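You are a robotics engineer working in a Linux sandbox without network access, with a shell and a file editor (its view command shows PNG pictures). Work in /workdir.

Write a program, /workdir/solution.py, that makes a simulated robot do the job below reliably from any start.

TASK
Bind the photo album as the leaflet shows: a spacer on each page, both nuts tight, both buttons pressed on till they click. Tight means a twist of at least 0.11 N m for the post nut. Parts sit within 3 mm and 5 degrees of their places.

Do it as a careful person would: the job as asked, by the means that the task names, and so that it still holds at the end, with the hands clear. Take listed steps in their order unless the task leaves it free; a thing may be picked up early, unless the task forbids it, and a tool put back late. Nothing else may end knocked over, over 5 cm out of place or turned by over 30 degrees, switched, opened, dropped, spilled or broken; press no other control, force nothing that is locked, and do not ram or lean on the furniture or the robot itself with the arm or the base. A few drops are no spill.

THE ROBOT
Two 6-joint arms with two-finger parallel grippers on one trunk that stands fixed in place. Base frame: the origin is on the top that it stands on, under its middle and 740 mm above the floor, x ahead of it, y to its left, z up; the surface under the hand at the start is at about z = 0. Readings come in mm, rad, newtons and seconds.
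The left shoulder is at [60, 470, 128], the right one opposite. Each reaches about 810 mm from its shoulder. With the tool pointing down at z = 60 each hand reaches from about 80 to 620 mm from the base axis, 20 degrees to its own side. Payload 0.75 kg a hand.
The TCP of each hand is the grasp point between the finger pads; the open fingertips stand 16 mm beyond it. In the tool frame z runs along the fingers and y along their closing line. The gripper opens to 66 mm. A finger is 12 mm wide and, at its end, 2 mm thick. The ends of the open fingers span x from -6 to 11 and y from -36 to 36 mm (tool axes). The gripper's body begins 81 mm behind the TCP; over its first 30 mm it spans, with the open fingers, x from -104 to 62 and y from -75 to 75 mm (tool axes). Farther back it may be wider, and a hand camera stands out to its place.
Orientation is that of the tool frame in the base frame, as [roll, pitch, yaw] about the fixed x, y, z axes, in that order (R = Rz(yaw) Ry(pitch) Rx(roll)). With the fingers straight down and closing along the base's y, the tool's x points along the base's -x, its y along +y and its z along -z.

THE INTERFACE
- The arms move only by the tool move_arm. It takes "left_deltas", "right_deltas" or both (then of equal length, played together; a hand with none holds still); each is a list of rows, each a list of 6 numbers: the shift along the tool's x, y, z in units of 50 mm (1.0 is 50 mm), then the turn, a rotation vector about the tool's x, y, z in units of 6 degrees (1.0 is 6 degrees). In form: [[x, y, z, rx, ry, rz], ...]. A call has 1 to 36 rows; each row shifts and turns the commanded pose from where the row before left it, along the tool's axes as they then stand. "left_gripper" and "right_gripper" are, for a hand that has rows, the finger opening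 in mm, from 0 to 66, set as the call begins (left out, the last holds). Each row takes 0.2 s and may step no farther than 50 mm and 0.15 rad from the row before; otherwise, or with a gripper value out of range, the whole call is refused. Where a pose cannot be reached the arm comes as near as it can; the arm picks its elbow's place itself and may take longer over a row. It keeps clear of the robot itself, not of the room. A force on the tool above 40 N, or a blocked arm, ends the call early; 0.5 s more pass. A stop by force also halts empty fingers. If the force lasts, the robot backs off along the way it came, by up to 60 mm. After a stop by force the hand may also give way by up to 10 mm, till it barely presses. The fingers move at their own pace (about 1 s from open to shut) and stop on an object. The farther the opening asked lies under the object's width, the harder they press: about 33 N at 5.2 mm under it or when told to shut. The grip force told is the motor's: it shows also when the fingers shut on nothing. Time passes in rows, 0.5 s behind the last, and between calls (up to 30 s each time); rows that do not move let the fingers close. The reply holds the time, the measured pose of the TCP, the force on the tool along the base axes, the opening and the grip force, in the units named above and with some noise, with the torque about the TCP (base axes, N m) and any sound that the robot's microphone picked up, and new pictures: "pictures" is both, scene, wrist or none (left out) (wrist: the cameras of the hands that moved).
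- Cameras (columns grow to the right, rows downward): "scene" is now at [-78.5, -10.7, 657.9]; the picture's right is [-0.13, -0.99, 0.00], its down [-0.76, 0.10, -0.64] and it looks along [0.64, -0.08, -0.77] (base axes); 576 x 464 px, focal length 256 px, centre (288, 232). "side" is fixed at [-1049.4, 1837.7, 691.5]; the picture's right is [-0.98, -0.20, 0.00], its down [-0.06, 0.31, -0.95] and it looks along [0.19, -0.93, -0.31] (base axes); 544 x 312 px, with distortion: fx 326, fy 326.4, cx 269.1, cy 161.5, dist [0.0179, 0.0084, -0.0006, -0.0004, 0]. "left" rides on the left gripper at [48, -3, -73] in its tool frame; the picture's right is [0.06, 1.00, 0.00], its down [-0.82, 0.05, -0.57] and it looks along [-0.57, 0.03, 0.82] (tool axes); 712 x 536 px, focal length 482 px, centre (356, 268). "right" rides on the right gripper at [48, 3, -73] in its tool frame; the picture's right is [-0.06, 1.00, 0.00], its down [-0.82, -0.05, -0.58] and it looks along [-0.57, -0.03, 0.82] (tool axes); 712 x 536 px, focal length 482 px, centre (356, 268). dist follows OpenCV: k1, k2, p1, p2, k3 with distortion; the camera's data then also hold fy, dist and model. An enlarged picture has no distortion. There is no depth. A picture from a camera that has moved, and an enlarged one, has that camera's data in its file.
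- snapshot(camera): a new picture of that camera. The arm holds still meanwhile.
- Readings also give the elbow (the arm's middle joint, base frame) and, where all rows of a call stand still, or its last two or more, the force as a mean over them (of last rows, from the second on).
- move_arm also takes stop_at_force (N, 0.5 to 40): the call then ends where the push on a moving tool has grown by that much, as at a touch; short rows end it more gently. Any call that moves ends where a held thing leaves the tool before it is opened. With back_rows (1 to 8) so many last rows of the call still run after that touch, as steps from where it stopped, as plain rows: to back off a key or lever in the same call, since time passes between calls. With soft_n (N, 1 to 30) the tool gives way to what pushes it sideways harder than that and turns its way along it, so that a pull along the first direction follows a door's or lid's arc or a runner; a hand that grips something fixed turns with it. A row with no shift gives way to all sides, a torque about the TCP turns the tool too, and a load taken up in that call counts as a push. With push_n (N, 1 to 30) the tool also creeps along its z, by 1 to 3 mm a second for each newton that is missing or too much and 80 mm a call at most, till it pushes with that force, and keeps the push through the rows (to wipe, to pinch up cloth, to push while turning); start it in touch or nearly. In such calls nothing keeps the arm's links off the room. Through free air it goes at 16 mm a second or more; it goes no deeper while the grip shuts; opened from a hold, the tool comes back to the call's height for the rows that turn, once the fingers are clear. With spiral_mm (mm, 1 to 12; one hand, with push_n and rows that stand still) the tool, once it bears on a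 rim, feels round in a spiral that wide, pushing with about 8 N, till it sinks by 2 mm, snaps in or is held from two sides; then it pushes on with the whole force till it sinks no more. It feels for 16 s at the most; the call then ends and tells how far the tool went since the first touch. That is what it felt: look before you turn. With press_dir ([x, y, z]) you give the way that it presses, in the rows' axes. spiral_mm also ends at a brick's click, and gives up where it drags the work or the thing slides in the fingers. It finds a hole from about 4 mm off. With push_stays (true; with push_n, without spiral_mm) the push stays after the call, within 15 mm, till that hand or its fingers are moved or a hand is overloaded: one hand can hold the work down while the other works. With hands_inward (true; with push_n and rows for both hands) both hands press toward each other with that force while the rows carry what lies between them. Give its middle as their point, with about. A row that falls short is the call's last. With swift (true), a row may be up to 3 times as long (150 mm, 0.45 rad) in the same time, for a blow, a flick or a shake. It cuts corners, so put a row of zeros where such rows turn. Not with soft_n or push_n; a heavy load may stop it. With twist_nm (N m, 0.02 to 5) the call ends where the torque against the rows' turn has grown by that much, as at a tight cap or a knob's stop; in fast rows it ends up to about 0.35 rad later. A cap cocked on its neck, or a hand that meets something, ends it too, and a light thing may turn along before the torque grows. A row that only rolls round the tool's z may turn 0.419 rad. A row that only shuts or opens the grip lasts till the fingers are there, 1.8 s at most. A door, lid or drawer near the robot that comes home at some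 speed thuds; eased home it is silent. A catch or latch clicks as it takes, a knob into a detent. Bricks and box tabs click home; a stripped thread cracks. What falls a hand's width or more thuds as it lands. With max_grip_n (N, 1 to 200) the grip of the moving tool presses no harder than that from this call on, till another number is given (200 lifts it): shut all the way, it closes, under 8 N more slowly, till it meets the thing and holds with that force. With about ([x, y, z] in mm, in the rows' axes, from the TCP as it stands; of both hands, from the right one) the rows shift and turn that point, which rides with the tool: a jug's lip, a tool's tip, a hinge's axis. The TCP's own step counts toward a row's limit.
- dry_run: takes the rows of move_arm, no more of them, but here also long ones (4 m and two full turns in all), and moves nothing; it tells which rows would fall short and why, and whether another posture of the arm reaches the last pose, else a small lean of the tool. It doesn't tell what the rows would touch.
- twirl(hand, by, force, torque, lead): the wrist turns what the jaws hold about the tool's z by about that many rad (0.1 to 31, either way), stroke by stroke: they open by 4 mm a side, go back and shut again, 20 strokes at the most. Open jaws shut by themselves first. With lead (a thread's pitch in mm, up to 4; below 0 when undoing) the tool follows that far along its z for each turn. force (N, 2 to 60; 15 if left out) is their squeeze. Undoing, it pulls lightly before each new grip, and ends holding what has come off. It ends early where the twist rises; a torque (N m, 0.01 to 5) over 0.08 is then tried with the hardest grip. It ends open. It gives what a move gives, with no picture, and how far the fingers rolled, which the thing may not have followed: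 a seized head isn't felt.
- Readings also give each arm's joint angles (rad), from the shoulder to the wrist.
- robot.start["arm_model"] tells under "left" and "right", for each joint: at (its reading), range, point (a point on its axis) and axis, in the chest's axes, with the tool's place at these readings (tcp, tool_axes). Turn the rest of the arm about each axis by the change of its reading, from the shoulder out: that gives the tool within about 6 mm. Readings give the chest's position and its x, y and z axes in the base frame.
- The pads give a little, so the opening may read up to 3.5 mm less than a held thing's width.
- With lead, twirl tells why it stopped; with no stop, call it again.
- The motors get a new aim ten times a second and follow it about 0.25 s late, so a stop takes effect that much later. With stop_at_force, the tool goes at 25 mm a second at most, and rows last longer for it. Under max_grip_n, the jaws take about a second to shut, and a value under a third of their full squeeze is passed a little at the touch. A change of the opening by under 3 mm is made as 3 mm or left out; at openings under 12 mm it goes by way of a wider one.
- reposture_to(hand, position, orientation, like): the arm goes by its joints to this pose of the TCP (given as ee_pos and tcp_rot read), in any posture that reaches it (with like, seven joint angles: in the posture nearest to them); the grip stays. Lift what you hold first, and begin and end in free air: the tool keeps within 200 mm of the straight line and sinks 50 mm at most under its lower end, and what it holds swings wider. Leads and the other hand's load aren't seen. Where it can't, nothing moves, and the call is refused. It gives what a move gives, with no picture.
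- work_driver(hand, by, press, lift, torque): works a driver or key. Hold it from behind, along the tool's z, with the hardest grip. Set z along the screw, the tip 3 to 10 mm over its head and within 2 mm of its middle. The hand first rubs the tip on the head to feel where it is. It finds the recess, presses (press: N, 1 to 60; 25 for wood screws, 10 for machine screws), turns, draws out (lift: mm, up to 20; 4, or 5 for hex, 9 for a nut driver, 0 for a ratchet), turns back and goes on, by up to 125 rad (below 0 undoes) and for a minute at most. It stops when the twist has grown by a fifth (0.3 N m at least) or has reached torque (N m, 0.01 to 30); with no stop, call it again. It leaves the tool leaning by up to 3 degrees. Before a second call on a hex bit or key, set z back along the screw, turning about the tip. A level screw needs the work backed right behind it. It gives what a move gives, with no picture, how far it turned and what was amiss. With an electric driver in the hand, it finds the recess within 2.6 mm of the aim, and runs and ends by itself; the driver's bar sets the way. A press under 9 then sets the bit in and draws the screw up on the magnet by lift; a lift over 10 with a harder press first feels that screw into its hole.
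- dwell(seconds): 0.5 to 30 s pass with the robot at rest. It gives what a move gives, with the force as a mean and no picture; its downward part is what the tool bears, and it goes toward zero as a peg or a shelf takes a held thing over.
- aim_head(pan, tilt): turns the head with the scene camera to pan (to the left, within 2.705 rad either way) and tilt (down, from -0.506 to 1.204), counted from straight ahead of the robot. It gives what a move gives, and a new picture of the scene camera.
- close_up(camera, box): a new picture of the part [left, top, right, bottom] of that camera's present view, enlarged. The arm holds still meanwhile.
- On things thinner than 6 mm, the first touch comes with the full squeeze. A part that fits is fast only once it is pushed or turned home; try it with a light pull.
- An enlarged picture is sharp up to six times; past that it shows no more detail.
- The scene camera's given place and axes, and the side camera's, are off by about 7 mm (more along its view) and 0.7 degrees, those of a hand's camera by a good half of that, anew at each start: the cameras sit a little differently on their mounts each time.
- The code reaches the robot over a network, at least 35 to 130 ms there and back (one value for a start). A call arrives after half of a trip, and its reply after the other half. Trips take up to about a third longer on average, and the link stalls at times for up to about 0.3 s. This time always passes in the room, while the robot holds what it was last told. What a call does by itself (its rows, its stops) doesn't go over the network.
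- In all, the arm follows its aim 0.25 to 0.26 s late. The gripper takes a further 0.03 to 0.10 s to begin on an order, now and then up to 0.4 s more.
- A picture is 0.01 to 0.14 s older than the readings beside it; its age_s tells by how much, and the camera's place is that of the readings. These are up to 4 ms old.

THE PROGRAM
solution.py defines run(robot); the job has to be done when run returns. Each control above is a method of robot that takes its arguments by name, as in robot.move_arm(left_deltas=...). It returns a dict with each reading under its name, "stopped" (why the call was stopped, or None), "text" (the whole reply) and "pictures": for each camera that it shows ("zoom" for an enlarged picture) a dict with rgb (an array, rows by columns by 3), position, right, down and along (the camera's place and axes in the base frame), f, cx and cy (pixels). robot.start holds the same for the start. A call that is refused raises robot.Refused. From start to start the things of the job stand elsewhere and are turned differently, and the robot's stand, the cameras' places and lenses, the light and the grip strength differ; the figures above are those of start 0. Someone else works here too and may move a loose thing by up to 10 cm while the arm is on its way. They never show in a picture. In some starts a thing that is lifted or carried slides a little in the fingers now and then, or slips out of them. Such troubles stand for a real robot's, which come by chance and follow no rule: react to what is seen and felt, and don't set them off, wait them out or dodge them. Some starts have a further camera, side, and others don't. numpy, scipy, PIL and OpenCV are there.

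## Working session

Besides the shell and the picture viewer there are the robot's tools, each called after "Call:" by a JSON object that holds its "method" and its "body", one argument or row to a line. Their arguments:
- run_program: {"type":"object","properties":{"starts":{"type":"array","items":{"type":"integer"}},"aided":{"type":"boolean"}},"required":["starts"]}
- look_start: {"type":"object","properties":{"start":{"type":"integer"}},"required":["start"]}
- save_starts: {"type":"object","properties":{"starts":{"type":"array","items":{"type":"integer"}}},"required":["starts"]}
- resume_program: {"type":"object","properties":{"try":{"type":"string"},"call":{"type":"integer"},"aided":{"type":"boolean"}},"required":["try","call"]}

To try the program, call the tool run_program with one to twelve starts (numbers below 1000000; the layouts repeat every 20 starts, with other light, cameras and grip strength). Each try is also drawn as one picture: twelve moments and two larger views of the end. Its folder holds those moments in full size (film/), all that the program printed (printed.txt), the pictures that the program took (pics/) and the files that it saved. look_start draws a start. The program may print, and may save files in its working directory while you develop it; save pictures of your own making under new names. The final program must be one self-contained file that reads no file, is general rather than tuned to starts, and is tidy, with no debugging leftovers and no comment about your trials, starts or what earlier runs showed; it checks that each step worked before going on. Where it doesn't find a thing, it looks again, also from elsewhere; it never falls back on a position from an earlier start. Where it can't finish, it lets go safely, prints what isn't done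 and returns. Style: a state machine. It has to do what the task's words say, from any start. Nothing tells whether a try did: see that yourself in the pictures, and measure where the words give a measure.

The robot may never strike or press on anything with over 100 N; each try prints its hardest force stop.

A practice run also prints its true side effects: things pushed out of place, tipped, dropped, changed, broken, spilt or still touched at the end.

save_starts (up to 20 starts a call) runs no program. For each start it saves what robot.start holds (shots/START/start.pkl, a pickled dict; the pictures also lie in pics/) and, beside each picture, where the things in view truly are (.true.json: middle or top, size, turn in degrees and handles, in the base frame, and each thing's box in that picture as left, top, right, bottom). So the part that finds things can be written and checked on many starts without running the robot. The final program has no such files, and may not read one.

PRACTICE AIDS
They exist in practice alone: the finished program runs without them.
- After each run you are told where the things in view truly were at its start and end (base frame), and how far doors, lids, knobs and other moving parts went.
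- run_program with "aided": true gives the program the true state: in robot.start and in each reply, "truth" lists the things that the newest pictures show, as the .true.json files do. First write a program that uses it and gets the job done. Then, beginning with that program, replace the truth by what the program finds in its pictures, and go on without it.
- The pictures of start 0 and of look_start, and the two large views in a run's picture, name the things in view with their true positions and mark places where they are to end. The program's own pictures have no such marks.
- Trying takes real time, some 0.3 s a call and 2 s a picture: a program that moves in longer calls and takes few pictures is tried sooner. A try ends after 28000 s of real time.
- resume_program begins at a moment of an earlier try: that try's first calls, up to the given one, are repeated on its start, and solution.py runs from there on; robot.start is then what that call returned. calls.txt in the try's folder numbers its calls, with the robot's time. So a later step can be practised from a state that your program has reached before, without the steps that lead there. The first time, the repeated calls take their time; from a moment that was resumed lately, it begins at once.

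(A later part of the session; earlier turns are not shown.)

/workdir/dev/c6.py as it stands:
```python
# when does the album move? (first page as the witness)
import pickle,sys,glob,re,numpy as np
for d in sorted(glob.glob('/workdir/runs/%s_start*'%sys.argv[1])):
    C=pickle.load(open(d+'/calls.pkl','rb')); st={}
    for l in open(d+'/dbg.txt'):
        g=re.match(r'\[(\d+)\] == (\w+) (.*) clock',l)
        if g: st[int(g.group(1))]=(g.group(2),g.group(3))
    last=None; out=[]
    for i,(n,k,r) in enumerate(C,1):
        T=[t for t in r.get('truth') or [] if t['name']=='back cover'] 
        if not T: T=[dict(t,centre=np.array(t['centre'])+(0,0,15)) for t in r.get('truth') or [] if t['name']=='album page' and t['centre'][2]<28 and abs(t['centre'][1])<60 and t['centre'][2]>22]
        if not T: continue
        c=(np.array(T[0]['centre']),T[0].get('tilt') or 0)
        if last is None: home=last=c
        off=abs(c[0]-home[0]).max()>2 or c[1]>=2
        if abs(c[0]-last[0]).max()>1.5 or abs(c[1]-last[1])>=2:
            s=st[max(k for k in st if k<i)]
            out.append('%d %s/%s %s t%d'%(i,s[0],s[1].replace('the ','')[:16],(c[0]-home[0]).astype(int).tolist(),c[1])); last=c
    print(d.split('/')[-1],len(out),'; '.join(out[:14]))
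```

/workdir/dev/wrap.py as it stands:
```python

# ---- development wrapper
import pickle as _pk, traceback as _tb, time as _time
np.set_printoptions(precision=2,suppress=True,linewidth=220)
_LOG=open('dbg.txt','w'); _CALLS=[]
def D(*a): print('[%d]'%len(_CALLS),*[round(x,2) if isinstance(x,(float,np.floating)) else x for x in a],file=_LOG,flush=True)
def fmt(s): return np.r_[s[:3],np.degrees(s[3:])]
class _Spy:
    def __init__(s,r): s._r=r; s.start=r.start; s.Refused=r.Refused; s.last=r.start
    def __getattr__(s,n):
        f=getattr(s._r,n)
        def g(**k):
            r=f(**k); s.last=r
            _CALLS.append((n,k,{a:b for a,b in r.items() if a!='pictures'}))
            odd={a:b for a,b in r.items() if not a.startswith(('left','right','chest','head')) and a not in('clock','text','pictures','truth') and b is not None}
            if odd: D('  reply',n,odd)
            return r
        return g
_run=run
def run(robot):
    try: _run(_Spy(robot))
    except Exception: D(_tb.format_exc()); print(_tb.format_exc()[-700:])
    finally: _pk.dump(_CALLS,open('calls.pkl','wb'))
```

Call:
{"method": "run_program", "body": {
  "starts": [120,122,124,127,129,130,133,139,141,143,146,155],
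  "aided": true
}}

```text
start 120: the program ran to its end; ended at 1230 s after 714 calls; force stops 0; side effects: none; picture: runs/038_start120/film.png
truly, at the start (base frame, mm): album page middle [352.0, -279.0, 19.0], turned -89.0 degrees; spacer strip middle [405.0, 392.0, 18.0], turned 0.0 degrees; album page middle [270.0, 222.0, 19.0], turned -90.0 degrees; spacer strip middle [405.0, 362.0, 18.0], turned 0.0 degrees; album page middle [450.0, 222.0, 19.0], turned -90.0 degrees; spacer strip middle [405.0, 332.0, 18.0], turned 0.0 degrees; album page middle [262.0, -280.0, 19.0], turned -89.0 degrees; spacer strip middle [398.0, -395.0, 18.0], turned 1.0 degrees; album page middle [360.0, 222.0, 19.0], turned -90.0 degrees; spacer strip middle [399.0, -437.0, 18.0], turned 1.0 degrees; front cover middle [442.0, -278.0, 21.0], turned -89.0 degrees; post nut middle [292.0, 370.0, 14.0], turned -90.0 degrees; post nut middle [163.0, 148.0, 7.0], turned -20.0 degrees; snap button middle [305.0, -477.0, 6.0], turned -11.0 degrees; snap button middle [174.0, -208.0, 6.0], turned -5.0 degrees; back cover middle [375.0, -30.0, 39.0], turned -90.0 degrees
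truly, at the end (base frame, mm): album page middle [376.0, -30.0, 24.0], turned -90.0 degrees; spacer strip middle [398.0, -31.0, 30.0], turned -90.0 degrees; album page middle [375.0, -31.0, 29.0], turned -90.0 degrees; spacer strip middle [398.0, -30.0, 40.0], turned -90.0 degrees; album page middle [376.0, -30.0, 34.0], turned -90.0 degrees; spacer strip middle [398.0, -29.0, 45.0], turned -90.0 degrees; album page middle [376.0, -30.0, 39.0], turned -90.0 degrees; spacer strip middle [398.0, -31.0, 25.0], turned 90.0 degrees; album page middle [376.0, -30.0, 44.0], turned -90.0 degrees; spacer strip middle [397.0, -30.0, 35.0], turned 90.0 degrees; front cover middle [377.0, -30.0, 51.0], turned -90.0 degrees; post nut middle [398.0, 30.0, 57.0], turned 174.0 degrees; post nut middle [398.0, -90.0, 57.0], turned -42.0 degrees; snap button middle [366.0, 28.0, 56.0], turned -132.0 degrees; snap button middle [365.0, -88.0, 56.0], turned -73.0 degrees; right page board middle [353.0, -327.0, 8.0], turned -89.0 degrees
the spacer on the purple page, pick: it has left the fingers
The album is bound.

start 122: the program ran to its end; ended at 1292 s after 756 calls; force stops 0; side effects: none; picture: runs/038_start122/film.png
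truly, at the start (base frame, mm): album page middle [356.0, -271.0, 19.0], turned -87.0 degrees; spacer strip middle [412.0, 363.0, 18.0], turned -1.0 degrees; album page middle [273.0, 196.0, 19.0], turned -91.0 degrees; spacer strip middle [411.0, 333.0, 18.0], turned -1.0 degrees; album page middle [453.0, 192.0, 19.0], turned -91.0 degrees; spacer strip middle [410.0, 303.0, 18.0], turned -1.0 degrees; album page middle [266.0, -275.0, 19.0], turned -87.0 degrees; spacer strip middle [406.0, -384.0, 18.0], turned 3.0 degrees; album page middle [363.0, 194.0, 19.0], turned -91.0 degrees; spacer strip middle [408.0, -426.0, 18.0], turned 3.0 degrees; front cover middle [446.0, -266.0, 21.0], turned -87.0 degrees; post nut middle [298.0, 344.0, 14.0], turned -91.0 degrees; post nut middle [211.0, 342.0, 7.0], turned -84.0 degrees; snap button middle [296.0, -413.0, 13.0], turned -87.0 degrees; snap button middle [132.0, -256.0, 6.0], turned 1.0 degrees; back cover middle [375.0, -30.0, 39.0], turned -90.0 degrees
truly, at the end (base frame, mm): album page middle [375.0, -30.0, 24.0], turned -90.0 degrees; spacer strip middle [397.0, -30.0, 25.0], turned -90.0 degrees; album page middle [376.0, -29.0, 29.0], turned -90.0 degrees; spacer strip middle [398.0, -30.0, 35.0], turned -90.0 degrees; album page middle [376.0, -30.0, 34.0], turned -90.0 degrees; spacer strip middle [397.0, -30.0, 30.0], turned -90.0 degrees; album page middle [376.0, -29.0, 39.0], turned -90.0 degrees; spacer strip middle [398.0, -29.0, 40.0], turned 90.0 degrees; album page middle [376.0, -29.0, 44.0], turned -90.0 degrees; spacer strip middle [397.0, -29.0, 45.0], turned 90.0 degrees; front cover middle [376.0, -30.0, 51.0], turned -90.0 degrees; post nut middle [398.0, 30.0, 57.0], turned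 162.0 degrees; post nut middle [398.0, -90.0, 57.0], turned -168.0 degrees; snap button middle [365.0, 28.0, 56.0], turned 48.0 degrees; snap button middle [365.0, -88.0, 56.0], turned -74.0 degrees; right page board middle [358.0, -318.0, 8.0], turned -87.0 degrees
the yellow page, pick: it has left the fingers
The album is bound.

start 124: the program ran to its end; ended at 1198 s after 719 calls; force stops 0; side effects: none; picture: runs/038_start124/film.png
truly, at the start (base frame, mm): album page middle [364.0, -256.0, 19.0], turned -92.0 degrees; spacer strip middle [412.0, 385.0, 18.0], turned 0.0 degrees; album page middle [276.0, 215.0, 19.0], turned -90.0 degrees; spacer strip middle [412.0, 355.0, 18.0], turned 0.0 degrees; album page middle [456.0, 214.0, 19.0], turned -90.0 degrees; spacer strip middle [412.0, 325.0, 18.0], turned 0.0 degrees; album page middle [275.0, -253.0, 19.0], turned -92.0 degrees; spacer strip middle [406.0, -373.0, 18.0], turned -2.0 degrees; album page middle [366.0, 215.0, 19.0], turned -90.0 degrees; spacer strip middle [404.0, -415.0, 18.0], turned -2.0 degrees; front cover middle [454.0, -259.0, 21.0], turned -92.0 degrees; post nut middle [299.0, 363.0, 14.0], turned -90.0 degrees; post nut middle [238.0, 400.0, 14.0], turned 38.0 degrees; snap button middle [294.0, -394.0, 13.0], turned -92.0 degrees; snap button middle [153.0, -309.0, 6.0], turned -175.0 degrees; right page board middle [363.0, -304.0, 8.0], turned -92.0 degrees
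truly, at the end (base frame, mm): album page middle [376.0, -29.0, 24.0], turned -90.0 degrees; spacer strip middle [397.0, -29.0, 25.0], turned -90.0 degrees; album page middle [375.0, -30.0, 29.0], turned -90.0 degrees; spacer strip middle [397.0, -30.0, 30.0], turned -90.0 degrees; album page middle [375.0, -30.0, 34.0], turned -90.0 degrees; spacer strip middle [398.0, -30.0, 35.0], turned -90.0 degrees; album page middle [376.0, -30.0, 39.0], turned -90.0 degrees; spacer strip middle [398.0, -30.0, 40.0], turned 90.0 degrees; album page middle [375.0, -30.0, 44.0], turned -90.0 degrees; spacer strip middle [397.0, -29.0, 45.0], turned 90.0 degrees; front cover middle [376.0, -30.0, 51.0], turned -90.0 degrees; post nut middle [397.0, 30.0, 57.0], turned 150.0 degrees; post nut middle [397.0, -90.0, 57.0], turned -5.0 degrees; snap button middle [364.0, 28.0, 56.0], turned 99.0 degrees; snap button middle [365.0, -88.0, 56.0], turned 126.0 degrees; right page board middle [363.0, -304.0, 8.0], turned -92.0 degrees
The album is bound.

start 127: the program ran to its end; ended at 1209 s after 732 calls; force stops 0; side effects: none; picture: runs/038_start127/film.png
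truly, at the start (base frame, mm): album page middle [360.0, -282.0, 19.0], turned -90.0 degrees; spacer strip middle [407.0, 369.0, 18.0], turned 1.0 degrees; album page middle [276.0, 196.0, 19.0], turned -89.0 degrees; spacer strip middle [408.0, 339.0, 18.0], turned 1.0 degrees; album page middle [456.0, 200.0, 19.0], turned -89.0 degrees; spacer strip middle [409.0, 309.0, 18.0], turned 1.0 degrees; album page middle [270.0, -282.0, 19.0], turned -90.0 degrees; spacer strip middle [405.0, -398.0, 18.0], turned 0.0 degrees; album page middle [366.0, 198.0, 19.0], turned -89.0 degrees; spacer strip middle [405.0, -440.0, 18.0], turned 0.0 degrees; front cover middle [450.0, -282.0, 21.0], turned -90.0 degrees; post nut middle [295.0, 344.0, 14.0], turned -89.0 degrees; post nut middle [160.0, 230.0, 7.0], turned -76.0 degrees; snap button middle [294.0, -422.0, 13.0], turned -90.0 degrees; snap button middle [179.0, -365.0, 6.0], turned 100.0 degrees; back cover middle [375.0, -30.0, 39.0], turned -90.0 degrees
truly, at the end (base frame, mm): album page middle [376.0, -29.0, 24.0], turned -90.0 degrees; spacer strip middle [398.0, -30.0, 35.0], turned -90.0 degrees; album page middle [375.0, -29.0, 29.0], turned -90.0 degrees; spacer strip middle [398.0, -30.0, 45.0], turned -90.0 degrees; album page middle [375.0, -29.0, 34.0], turned -90.0 degrees; spacer strip middle [398.0, -29.0, 40.0], turned -90.0 degrees; album page middle [376.0, -30.0, 39.0], turned -90.0 degrees; spacer strip middle [398.0, -29.0, 25.0], turned 90.0 degrees; album page middle [375.0, -30.0, 44.0], turned -90.0 degrees; spacer strip middle [397.0, -29.0, 30.0], turned 90.0 degrees; front cover middle [376.0, -30.0, 51.0], turned -90.0 degrees; post nut middle [398.0, 30.0, 57.0], turned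 174.0 degrees; post nut middle [398.0, -90.0, 57.0], turned -104.0 degrees; snap button middle [365.0, 28.0, 56.0], turned 47.0 degrees; snap button middle [365.0, -88.0, 56.0], turned 61.0 degrees; right page board middle [360.0, -330.0, 8.0], turned -90.0 degrees
The album is bound.

start 129: the program ran to its end; ended at 1251 s after 753 calls; force stops 0; side effects: none; picture: runs/038_start129/film.png
truly, at the start (base frame, mm): album page middle [360.0, -282.0, 19.0], turned -90.0 degrees; spacer strip middle [413.0, 402.0, 18.0], turned -2.0 degrees; album page middle [273.0, 236.0, 19.0], turned -92.0 degrees; spacer strip middle [412.0, 372.0, 18.0], turned -2.0 degrees; album page middle [453.0, 231.0, 19.0], turned -92.0 degrees; spacer strip middle [411.0, 342.0, 18.0], turned -2.0 degrees; album page middle [270.0, -282.0, 19.0], turned -90.0 degrees; spacer strip middle [405.0, -398.0, 18.0], turned 0.0 degrees; album page middle [363.0, 234.0, 19.0], turned -92.0 degrees; spacer strip middle [405.0, -440.0, 18.0], turned 0.0 degrees; front cover middle [450.0, -282.0, 21.0], turned -90.0 degrees; post nut middle [298.0, 350.0, 14.0], turned 138.0 degrees; post nut middle [123.0, 307.0, 7.0], turned 36.0 degrees; snap button middle [294.0, -422.0, 13.0], turned -90.0 degrees; snap button middle [201.0, -196.0, 6.0], turned -5.0 degrees; back cover middle [375.0, -30.0, 39.0], turned -90.0 degrees
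truly, at the end (base frame, mm): album page middle [376.0, -30.0, 24.0], turned -90.0 degrees; spacer strip middle [398.0, -31.0, 35.0], turned -90.0 degrees; album page middle [376.0, -31.0, 29.0], turned -90.0 degrees; spacer strip middle [398.0, -31.0, 40.0], turned -90.0 degrees; album page middle [375.0, -31.0, 34.0], turned -90.0 degrees; spacer strip middle [398.0, -31.0, 45.0], turned -90.0 degrees; album page middle [376.0, -31.0, 39.0], turned -90.0 degrees; spacer strip middle [397.0, -31.0, 25.0], turned 90.0 degrees; album page middle [376.0, -31.0, 44.0], turned -90.0 degrees; spacer strip middle [398.0, -31.0, 30.0], turned 90.0 degrees; front cover middle [376.0, -31.0, 51.0], turned -90.0 degrees; post nut middle [398.0, 30.0, 57.0], turned 18.0 degrees; post nut middle [398.0, -90.0, 57.0], turned 11.0 degrees; snap button middle [365.0, 27.0, 56.0], turned 64.0 degrees; snap button middle [365.0, -89.0, 56.0], turned -33.0 degrees; right page board middle [360.0, -330.0, 8.0], turned -90.0 degrees
the red page, pick: it has left the fingers
the right nut, pick: it has left the fingers
The album is bound.

start 130: the program ran to its end; ended at 1249 s after 749 calls; force stops 0; side effects: none; picture: runs/038_start130/film.png
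truly, at the start (base frame, mm): album page middle [360.0, -252.0, 19.0], turned -88.0 degrees; spacer strip middle [408.0, 412.0, 18.0], turned 0.0 degrees; album page middle [274.0, 241.0, 19.0], turned -90.0 degrees; spacer strip middle [408.0, 382.0, 18.0], turned 0.0 degrees; album page middle [454.0, 242.0, 19.0], turned -90.0 degrees; spacer strip middle [408.0, 352.0, 18.0], turned 0.0 degrees; album page middle [270.0, -255.0, 19.0], turned -88.0 degrees; spacer strip middle [408.0, -367.0, 18.0], turned 2.0 degrees; album page middle [364.0, 242.0, 19.0], turned -90.0 degrees; spacer strip middle [409.0, -409.0, 18.0], turned 2.0 degrees; front cover middle [450.0, -250.0, 21.0], turned -88.0 degrees; post nut middle [295.0, 389.0, 14.0], turned -90.0 degrees; post nut middle [290.0, 425.0, 14.0], turned 146.0 degrees; snap button middle [298.0, -394.0, 13.0], turned -88.0 degrees; snap button middle [55.0, -287.0, 6.0], turned 64.0 degrees; back cover middle [375.0, 20.0, 39.0], turned -90.0 degrees
truly, at the end (base frame, mm): album page middle [376.0, 21.0, 24.0], turned -90.0 degrees; spacer strip middle [398.0, 21.0, 25.0], turned -90.0 degrees; album page middle [376.0, 21.0, 29.0], turned -90.0 degrees; spacer strip middle [397.0, 20.0, 30.0], turned -90.0 degrees; album page middle [376.0, 20.0, 34.0], turned -90.0 degrees; spacer strip middle [397.0, 20.0, 35.0], turned -90.0 degrees; album page middle [376.0, 21.0, 39.0], turned -89.0 degrees; spacer strip middle [397.0, 20.0, 40.0], turned 90.0 degrees; album page middle [376.0, 20.0, 44.0], turned -90.0 degrees; spacer strip middle [397.0, 21.0, 45.0], turned 90.0 degrees; front cover middle [376.0, 21.0, 51.0], turned -90.0 degrees; post nut middle [398.0, 80.0, 57.0], turned 164.0 degrees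; post nut middle [398.0, -40.0, 57.0], turned -39.0 degrees; snap button middle [365.0, 79.0, 56.0], turned 36.0 degrees; snap button middle [365.0, -37.0, 56.0], turned -27.0 degrees; right page board middle [361.0, -300.0, 8.0], turned -88.0 degrees
The album is bound.

start 133: the program ran to its end; ended at 1311 s after 801 calls; force stops 0; side effects: none; picture: runs/038_start133/film.png
truly, at the start (base frame, mm): album page middle [350.0, -254.0, 19.0], turned -91.0 degrees; spacer strip middle [409.0, 385.0, 18.0], turned 0.0 degrees; album page middle [276.0, 214.0, 19.0], turned -90.0 degrees; spacer strip middle [410.0, 355.0, 18.0], turned 0.0 degrees; album page middle [456.0, 215.0, 19.0], turned -90.0 degrees; spacer strip middle [410.0, 325.0, 18.0], turned 0.0 degrees; album page middle [260.0, -253.0, 19.0], turned -91.0 degrees; spacer strip middle [393.0, -371.0, 18.0], turned -1.0 degrees; album page middle [366.0, 215.0, 19.0], turned -90.0 degrees; spacer strip middle [392.0, -413.0, 18.0], turned -1.0 degrees; front cover middle [440.0, -255.0, 21.0], turned -91.0 degrees; post nut middle [297.0, 362.0, 14.0], turned -90.0 degrees; post nut middle [216.0, 276.0, 8.0], turned -85.0 degrees; snap button middle [392.0, -478.0, 6.0], turned -62.0 degrees; snap button middle [115.0, -254.0, 6.0], turned 108.0 degrees; back cover middle [375.0, -30.0, 39.0], turned -90.0 degrees
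truly, at the end (base frame, mm): album page middle [376.0, -30.0, 24.0], turned -90.0 degrees; spacer strip middle [398.0, -30.0, 25.0], turned -90.0 degrees; album page middle [376.0, -29.0, 29.0], turned -90.0 degrees; spacer strip middle [398.0, -29.0, 30.0], turned -90.0 degrees; album page middle [376.0, -29.0, 34.0], turned -90.0 degrees; spacer strip middle [398.0, -29.0, 35.0], turned -90.0 degrees; album page middle [376.0, -29.0, 39.0], turned -90.0 degrees; spacer strip middle [397.0, -29.0, 45.0], turned 90.0 degrees; album page middle [376.0, -30.0, 44.0], turned -90.0 degrees; spacer strip middle [397.0, -29.0, 40.0], turned 90.0 degrees; front cover middle [375.0, -30.0, 51.0], turned -90.0 degrees; post nut middle [398.0, 30.0, 57.0], turned 162.0 degrees; post nut middle [398.0, -90.0, 57.0], turned 179.0 degrees; snap button middle [364.0, 28.0, 56.0], turned 94.0 degrees; snap button middle [364.0, -88.0, 56.0], turned 29.0 degrees; right page board middle [349.0, -302.0, 8.0], turned -91.0 degrees
The album is bound.

start 139: the program ran to its end; ended at 1358 s after 842 calls; force stops 0; side effects: none; picture: runs/038_start139/film.png
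truly, at the start (base frame, mm): album page middle [360.0, -282.0, 19.0], turned -90.0 degrees; spacer strip middle [405.0, 392.0, 18.0], turned 0.0 degrees; album page middle [270.0, 222.0, 19.0], turned -90.0 degrees; spacer strip middle [405.0, 362.0, 18.0], turned 0.0 degrees; album page middle [450.0, 222.0, 19.0], turned -90.0 degrees; spacer strip middle [405.0, 332.0, 18.0], turned 0.0 degrees; album page middle [270.0, -282.0, 19.0], turned -90.0 degrees; spacer strip middle [405.0, -398.0, 18.0], turned 0.0 degrees; album page middle [360.0, 222.0, 19.0], turned -90.0 degrees; spacer strip middle [405.0, -440.0, 18.0], turned 0.0 degrees; front cover middle [450.0, -282.0, 21.0], turned -90.0 degrees; post nut middle [293.0, 337.0, 14.0], turned -23.0 degrees; post nut middle [141.0, 203.0, 7.0], turned -61.0 degrees; snap button middle [294.0, -422.0, 13.0], turned -90.0 degrees; snap button middle [180.0, -389.0, 6.0], turned 55.0 degrees; back cover middle [375.0, -30.0, 39.0], turned -90.0 degrees
truly, at the end (base frame, mm): album page middle [376.0, -29.0, 24.0], turned -90.0 degrees; spacer strip middle [398.0, -29.0, 25.0], turned -90.0 degrees; album page middle [375.0, -29.0, 29.0], turned -90.0 degrees; spacer strip middle [397.0, -29.0, 30.0], turned -90.0 degrees; album page middle [376.0, -29.0, 34.0], turned -90.0 degrees; spacer strip middle [397.0, -29.0, 35.0], turned -90.0 degrees; album page middle [376.0, -29.0, 39.0], turned -90.0 degrees; spacer strip middle [397.0, -29.0, 40.0], turned 90.0 degrees; album page middle [376.0, -29.0, 44.0], turned -90.0 degrees; spacer strip middle [397.0, -29.0, 45.0], turned 90.0 degrees; front cover middle [376.0, -29.0, 51.0], turned -90.0 degrees; post nut middle [398.0, 31.0, 57.0], turned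 -115.0 degrees; post nut middle [398.0, -89.0, 57.0], turned -151.0 degrees; snap button middle [365.0, 29.0, 56.0], turned 49.0 degrees; snap button middle [365.0, -87.0, 56.0], turned 29.0 degrees; left page board middle [360.0, 270.0, 8.0], turned -90.0 degrees
The album is bound.

start 141: the program ran to its end; ended at 1230 s after 745 calls; force stops 0; side effects: none; picture: runs/038_start141/film.png
truly, at the start (base frame, mm): album page middle [306.0, -205.0, 19.0], turned -87.0 degrees; spacer strip middle [359.0, 467.0, 18.0], turned 0.0 degrees; album page middle [225.0, 297.0, 19.0], turned -90.0 degrees; spacer strip middle [359.0, 437.0, 18.0], turned 0.0 degrees; album page middle [405.0, 298.0, 19.0], turned -90.0 degrees; spacer strip middle [359.0, 407.0, 18.0], turned 0.0 degrees; album page middle [217.0, -210.0, 19.0], turned -87.0 degrees; spacer strip middle [357.0, -319.0, 18.0], turned 3.0 degrees; album page middle [315.0, 297.0, 19.0], turned -90.0 degrees; spacer strip middle [360.0, -361.0, 18.0], turned 3.0 degrees; front cover middle [396.0, -200.0, 21.0], turned -87.0 degrees; post nut middle [246.0, 445.0, 14.0], turned -90.0 degrees; post nut middle [34.0, 226.0, 7.0], turned 50.0 degrees; snap button middle [248.0, -348.0, 13.0], turned -87.0 degrees; snap button middle [60.0, -181.0, 6.0], turned 9.0 degrees; back cover middle [325.0, 20.0, 39.0], turned -90.0 degrees
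truly, at the end (base frame, mm): album page middle [325.0, 20.0, 24.0], turned -90.0 degrees; spacer strip middle [347.0, 20.0, 35.0], turned -90.0 degrees; album page middle [326.0, 20.0, 29.0], turned -90.0 degrees; spacer strip middle [348.0, 20.0, 30.0], turned -90.0 degrees; album page middle [325.0, 21.0, 34.0], turned -90.0 degrees; spacer strip middle [348.0, 20.0, 25.0], turned -90.0 degrees; album page middle [325.0, 20.0, 39.0], turned -90.0 degrees; spacer strip middle [347.0, 20.0, 45.0], turned 90.0 degrees; album page middle [326.0, 21.0, 44.0], turned -90.0 degrees; spacer strip middle [347.0, 21.0, 40.0], turned 90.0 degrees; front cover middle [325.0, 21.0, 51.0], turned -90.0 degrees; post nut middle [348.0, 80.0, 57.0], turned 147.0 degrees; post nut middle [347.0, -40.0, 57.0], turned 40.0 degrees; snap button middle [315.0, 79.0, 56.0], turned -23.0 degrees; snap button middle [314.0, -37.0, 56.0], turned -81.0 degrees; left page board middle [314.0, 345.0, 8.0], turned -90.0 degrees
The album is bound.

start 143: the program ran to its end; ended at 1210 s after 777 calls; force stops 0; side effects: none; picture: runs/038_start143/film.png
truly, at the start (base frame, mm): album page middle [343.0, -280.0, 19.0], turned -82.0 degrees; spacer strip middle [405.0, 392.0, 18.0], turned 0.0 degrees; album page middle [270.0, 222.0, 19.0], turned -90.0 degrees; spacer strip middle [405.0, 362.0, 18.0], turned 0.0 degrees; album page middle [450.0, 222.0, 19.0], turned -90.0 degrees; spacer strip middle [405.0, 332.0, 18.0], turned 0.0 degrees; album page middle [253.0, -292.0, 19.0], turned -82.0 degrees; spacer strip middle [402.0, -389.0, 18.0], turned 8.0 degrees; album page middle [360.0, 222.0, 19.0], turned -90.0 degrees; spacer strip middle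 [408.0, -430.0, 18.0], turned 8.0 degrees; front cover middle [432.0, -268.0, 21.0], turned -82.0 degrees; post nut middle [292.0, 370.0, 14.0], turned -90.0 degrees; post nut middle [78.0, 307.0, 7.0], turned -131.0 degrees; snap button middle [329.0, -479.0, 9.0], turned -34.0 degrees; snap button middle [107.0, -334.0, 6.0], turned -99.0 degrees; back cover middle [375.0, -30.0, 39.0], turned -90.0 degrees
truly, at the end (base frame, mm): album page middle [375.0, -29.0, 24.0], turned -90.0 degrees; spacer strip middle [398.0, -29.0, 25.0], turned -90.0 degrees; album page middle [375.0, -29.0, 29.0], turned -90.0 degrees; spacer strip middle [397.0, -30.0, 30.0], turned -90.0 degrees; album page middle [375.0, -30.0, 34.0], turned -90.0 degrees; spacer strip middle [398.0, -29.0, 35.0], turned -90.0 degrees; album page middle [375.0, -30.0, 39.0], turned -90.0 degrees; spacer strip middle [398.0, -30.0, 40.0], turned 90.0 degrees; album page middle [376.0, -30.0, 44.0], turned -90.0 degrees; spacer strip middle [398.0, -29.0, 45.0], turned 90.0 degrees; front cover middle [376.0, -30.0, 51.0], turned -90.0 degrees; post nut middle [397.0, 30.0, 57.0], turned 158.0 degrees; post nut middle [397.0, -90.0, 57.0], turned 162.0 degrees; snap button middle [364.0, 28.0, 56.0], turned -170.0 degrees; snap button middle [365.0, -88.0, 56.0], turned -169.0 degrees; right page board middle [349.0, -327.0, 8.0], turned -82.0 degrees
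the spacer on the orange page, thread: a place is out of the reach of the left hand
The album is bound.

start 146: the program ran to its end; ended at 1278 s after 761 calls; force stops 0; side effects: none; picture: runs/038_start146/film.png
truly, at the start (base frame, mm): album page middle [305.0, -258.0, 19.0], turned -86.0 degrees; spacer strip middle [355.0, 442.0, 18.0], turned 0.0 degrees; album page middle [220.0, 272.0, 19.0], turned -90.0 degrees; spacer strip middle [355.0, 412.0, 18.0], turned 0.0 degrees; album page middle [400.0, 272.0, 19.0], turned -90.0 degrees; spacer strip middle [355.0, 382.0, 18.0], turned 0.0 degrees; album page middle [215.0, -264.0, 19.0], turned -86.0 degrees; spacer strip middle [357.0, -371.0, 18.0], turned 4.0 degrees; album page middle [310.0, 272.0, 19.0], turned -90.0 degrees; spacer strip middle [360.0, -413.0, 18.0], turned 4.0 degrees; front cover middle [395.0, -253.0, 21.0], turned -86.0 degrees; post nut middle [243.0, 443.0, 14.0], turned 73.0 degrees; post nut middle [158.0, 366.0, 7.0], turned 56.0 degrees; snap button middle [248.0, -402.0, 13.0], turned -86.0 degrees; snap button middle [108.0, -173.0, 6.0], turned 85.0 degrees; back cover middle [325.0, 20.0, 39.0], turned -90.0 degrees
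truly, at the end (base frame, mm): album page middle [326.0, 20.0, 24.0], turned -90.0 degrees; spacer strip middle [347.0, 21.0, 35.0], turned -90.0 degrees; album page middle [326.0, 20.0, 29.0], turned -90.0 degrees; spacer strip middle [347.0, 20.0, 25.0], turned -90.0 degrees; album page middle [326.0, 21.0, 34.0], turned -90.0 degrees; spacer strip middle [348.0, 20.0, 30.0], turned -90.0 degrees; album page middle [326.0, 20.0, 39.0], turned -90.0 degrees; spacer strip middle [348.0, 20.0, 40.0], turned 90.0 degrees; album page middle [326.0, 20.0, 44.0], turned -90.0 degrees; spacer strip middle [348.0, 20.0, 45.0], turned 90.0 degrees; front cover middle [326.0, 21.0, 51.0], turned -90.0 degrees; post nut middle [348.0, -40.0, 57.0], turned 0.0 degrees; post nut middle [348.0, 80.0, 57.0], turned -10.0 degrees; snap button middle [314.0, 79.0, 56.0], turned 45.0 degrees; snap button middle [315.0, -37.0, 56.0], turned 5.0 degrees; right page board middle [308.0, -306.0, 8.0], turned -86.0 degrees
the spacer on the yellow page, pick: it is not seen in the fingers
the right nut, pick: it is no longer there
The album is bound.

start 155: the program ran to its end; ended at 1339 s after 790 calls; force stops 0; side effects: none; picture: runs/038_start155/film.png
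truly, at the start (base frame, mm): album page middle [334.0, -309.0, 19.0], turned -98.0 degrees; spacer strip middle [413.0, 395.0, 18.0], turned 0.0 degrees; album page middle [278.0, 225.0, 19.0], turned -90.0 degrees; spacer strip middle [413.0, 365.0, 18.0], turned 0.0 degrees; album page middle [458.0, 225.0, 19.0], turned -90.0 degrees; spacer strip middle [413.0, 335.0, 18.0], turned 0.0 degrees; album page middle [245.0, -297.0, 19.0], turned -98.0 degrees; spacer strip middle [363.0, -430.0, 18.0], turned -8.0 degrees; album page middle [368.0, 225.0, 19.0], turned -90.0 degrees; spacer strip middle [358.0, -472.0, 18.0], turned -8.0 degrees; front cover middle [423.0, -321.0, 21.0], turned -98.0 degrees; post nut middle [300.0, 373.0, 14.0], turned -90.0 degrees; post nut middle [117.0, 207.0, 7.0], turned 150.0 degrees; snap button middle [477.0, -354.0, 9.0], turned -106.0 degrees; snap button middle [237.0, -480.0, 13.0], turned 30.0 degrees; back cover middle [375.0, -30.0, 39.0], turned -90.0 degrees
truly, at the end (base frame, mm): album page middle [375.0, -30.0, 24.0], turned -90.0 degrees; spacer strip middle [398.0, -30.0, 25.0], turned -90.0 degrees; album page middle [376.0, -29.0, 29.0], turned -90.0 degrees; spacer strip middle [398.0, -30.0, 30.0], turned -90.0 degrees; album page middle [376.0, -29.0, 34.0], turned -90.0 degrees; spacer strip middle [398.0, -29.0, 35.0], turned -90.0 degrees; album page middle [376.0, -29.0, 39.0], turned -90.0 degrees; spacer strip middle [398.0, -29.0, 45.0], turned 90.0 degrees; album page middle [376.0, -29.0, 44.0], turned -90.0 degrees; spacer strip middle [397.0, -30.0, 40.0], turned 90.0 degrees; front cover middle [376.0, -30.0, 51.0], turned -90.0 degrees; post nut middle [398.0, 30.0, 57.0], turned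 154.0 degrees; post nut middle [398.0, -90.0, 57.0], turned 132.0 degrees; snap button middle [365.0, 28.0, 56.0], turned -72.0 degrees; snap button middle [365.0, -88.0, 56.0], turned -52.0 degrees; right page board middle [328.0, -357.0, 8.0], turned -98.0 degrees
the yellow page, pick: it has left the fingers
The album is bound.
```

```bash
cd /workdir; export OMP_NUM_THREADS=1; python3 dev/c3.py 038 | awk '{print $1,$2,$3,$NF}' | sed 's/038_start//' | tr '\n' ';'; echo; python3 dev/c6.py 038 | cut -c1-200; grep -B8 -A3 "SETBACK a place" runs/038_start143/dbg.txt | cut -c1-220; grep -B6 -A14 "SETBACK it is not seen" runs/038_start146/dbg.txt | cut -c1-160; for s in 139 133; do grep "==" runs/038_start$s/dbg.txt | awk '{print $3}' | sort | uniq -c | tr '\n' ' '; grep -c STALL runs/038_start$s/dbg.txt; done; grep -c STALL runs/03[48]_*/dbg.txt | cut -d: -f2 | tr '\n' ' '
```

```text
120 l 32.8 s2201(11/39):0.27;120 r 32.8 s2205(9/37)*;122 l 31.9 s2205(0/2)*;122 r 31.8 s2215(1/26)*;124 l 31.7 s2212(2/17)*;124 r 32.2 s2202(5/4)*;127 l 24.8 s2197(6/39):0.30;127 r 25.3 s2202(5/10)*;129 l 33.0 s2217(12/39):0.29;129 r 32.9 s2205(5/8)*;130 l 26.1 s2198(1/6)*;130 r 26.1 s2202(2/36)*;133 l 22.0 s2204(2/39):0.14;133 r 22.0 s2206(2/39):0.23;139 l 22.6 s2196(2/39):0.16;139 r 23.0 s2202(2/39):0.20;141 l 28.2 s2203(1/16)*;141 r 28.3 s2209(2/11)*;143 l 32.1 s2205(2/5)*;143 r 32.1 s2205(2/11)*;146 l 32.6 s2201(7/39)*;146 r 33.0 s2197(8/8)*;155 l 22.1 s2208(2/39):0.27;155 r 22.3 s2203(2/39):0.22;
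038_start120 2 411 RUN_DOWN/left nut [2, 0, 1] t3; 412 RUN_DOWN/left nut [1, 0, 0] t0
038_start122 0 
038_start124 4 400 RUN_DOWN/left nut [1, 0, 1] t2; 401 RUN_DOWN/left nut [0, 0, 0] t0; 432 RUN_DOWN/left nut [1, -1, 1] t2; 433 RUN_DOWN/left nut [1, 0, 0] t0
038_start127 0 
038_start129 0 
038_start130 2 427 RUN_DOWN/left nut [1, 0, 0] t2; 428 RUN_DOWN/left nut [1, 0, 0] t0
038_start133 0 
038_start139 6 431 RUN_DOWN/left nut [1, 0, 0] t2; 432 RUN_DOWN/left nut [0, 0, 0] t0; 442 RUN_DOWN/left nut [1, 0, 1] t2; 443 RUN_DOWN/left nut [1, 0, 0] t0; 470 RUN_DOWN/left nut [2, 0, 1] t3; 471 R
038_start141 0 
038_start143 0 
038_start146 0 
038_start155 0 
[147]     sink [-0.14  0.71  1.31] [1.3 0.3 2.5]
[148]     sink [-0.26  0.74 -2.2 ] [-0.2  0.4  2.7]
[148] down [-0.26  0.74 -2.2 ] [-0.2  0.4  2.7]
[149] shut 13.4 18.5 [-0.48  0.29 -3.1 ]
[149]     rise from [355.5  368.89  26.96] 46.96 [ 1.1 -0.6  3.7] [-6.45 -2.71 -9.78  0.66 -1.63  0.02]
[150]     rise [355.19 368.29  49.18] [ 0.1 -0.1 -4.2]
[152] held 0.95 74 0.96 [ 0.26  0.02  0.2   0.22 -0.51 -0.15] 13.4 18.7
[152] == THREAD the spacer on the orange page clock 277.3
[153] SETBACK a place is out of the reach of the left hand
[153] == RECOVER the spacer on the orange page clock 280.9
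[153] == SET_DOWN the spacer on the orange page clock 280.9
[160]     sink [ 2.37  0.27 17.62] [-1.2  0.1  1.1]
[210]     sink [-0.91 -0.24 -1.13] [1.2 1.5 3.1]
[210] down [-0.91 -0.24 -1.13] [1.2 1.5 3.1]
[211] shut 13.3 18.8 [-1.35 -0.18 -1.98]
[211]     rise from [311.25 440.28  25.81] 45.81 [1.7 0.7 4.5] [-7.67 -1.61 -8.49  0.29 -1.8   0.09]
[212]     rise [314.39 441.06  49.63] [-1.2  2.  -3.7]
[214] held 0.22 18 0.54 [ -7.61   0.11 -28.43   2.63  30.89  -0.44] 13.3 19.4
[214] SETBACK it is not seen in the fingers
[214] == RECOVER the spacer on the yellow page clock 384.0
[214] == SET_DOWN the spacer on the yellow page clock 384.0
[221]     sink [ 2.94 -1.8  16.54] [-2.6  1.   1.3]
[222]     sink [ 4.16 -0.35 12.83] [1.1 0.5 2.4]
[223]     sink [0.64 0.15 6.44] [0.8 0.1 2. ]
[224]     sink [0.41 0.17 4.84] [0.7 0.1 5.9]
[225]     sink [0.57 0.17 2.94] [-1.9 -0.2 10.9]
[225] set [0.37 0.33 4.63] [-1.9 -0.2 10.9] 176.9 2.06 0.13
[225]     rise from [312.14 440.36  30.33] 60.33 [-1.9 -0.2 10.9] [-10.38  -2.19 -13.93   0.48  -2.94   0.11]
[226]     rise [314.9  440.    65.79] [-0.7 -1.6 -4.1]
[226] == LOCATE the spacer on the yellow page clock 398.1
[228] examine the spacer on the yellow page [360.41 440.38  18.33] -> 1.0 96 1.0 kraft [364.63 440.53  18.57] 0.48 -0.43
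[228] == PICK the spacer on the yellow page clock 401.2
[229]     sink [-0.99 -0.05 21.57] [1.  0.1 2.6]
      1 CALIBRATE      17 CHECK       1 FINISH      18 LOCATE      11 LOWER      18 PICK       2 PRESS       2 PUSH       2 RUN_DOWN       3 SET_DOWN       1 SURVEY      15 THREAD       2 TIGHTEN 1
      1 CALIBRATE      17 CHECK       1 FINISH      17 LOCATE      11 LOWER      17 PICK       2 PRESS       2 PUSH       2 RUN_DOWN       2 SET_DOWN       1 SURVEY      15 THREAD       2 TIGHTEN 0
1 0 1 0 0 0 0 0 0 0 0 0 0 0 0 0 3 0 0 1 0 0 0 0 
```

```bash
cd /workdir; ls; ls src dev bak | head -100; wc -l src/*; cat dev/build.sh
```

```text
__pycache__
bak
dev
pics
runs
shots
solution.py
src
start0
v
bak:
c7
c8
c9
sol_024.py
sol_025.py
sol_027.py
sol_032.py
sol_033.py
sol_034.py
sol_038.py

dev:
T023.pkl
b1.py
b2.py
b3.py
b4.py
b5.py
b6.py
b7.py
base.py
build.sh
c1.py
c2.py
c3.py
c4.py
c5.py
c6.py
c7.py
c8.py
c9.py
carve.py
d1.py
d2.py
d3.py
d4.py
d5.py
d6.py
d7.py
d8.py
drill.py
drill2.py
ds.py
e1.py
e11.py
e12.py
e13.py
e14.py
e15.py
e2.py
e3.py
e4.py
e5.py
e6.py
e7.py
ed.py
flakes.py
g1.py
g2.py
g3.py
g4.py
h1.py
h2.py
j1.py
j2.py
k1.py
k2.py
k3.py
k4.py
k5.py
k6.py
k7.py
k8.py
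lib.py
m1.py
m2.py
m3.py
m4.py
mkres.py
mock.py
mont.py
n1.py
n10.py
n2.py
n3.py
n4.py
n5.py
n6.py
n7.py
n8.py
n9.py
old_vision.py
p1.py
p2.py
pc.py
q1.py
r1.py
r10.py
r11.py
  107 src/10_geom.py
  132 src/20_shapes.py
  308 src/30_vision.py
   83 src/40_body.py
  260 src/50_arm.py
  296 src/60_scout.py
  481 src/70_binder.py
 1667 total
#!/bin/sh
# dev/build.sh [final]
cd /workdir
if [ "$1" = final ]; then cat src/[1-7]*.py | grep -v '  #D$' > solution.py; else cat src/[1-7]*.py dev/wrap.py > solution.py; fi
python3 -m py_compile solution.py && wc -l solution.py
```

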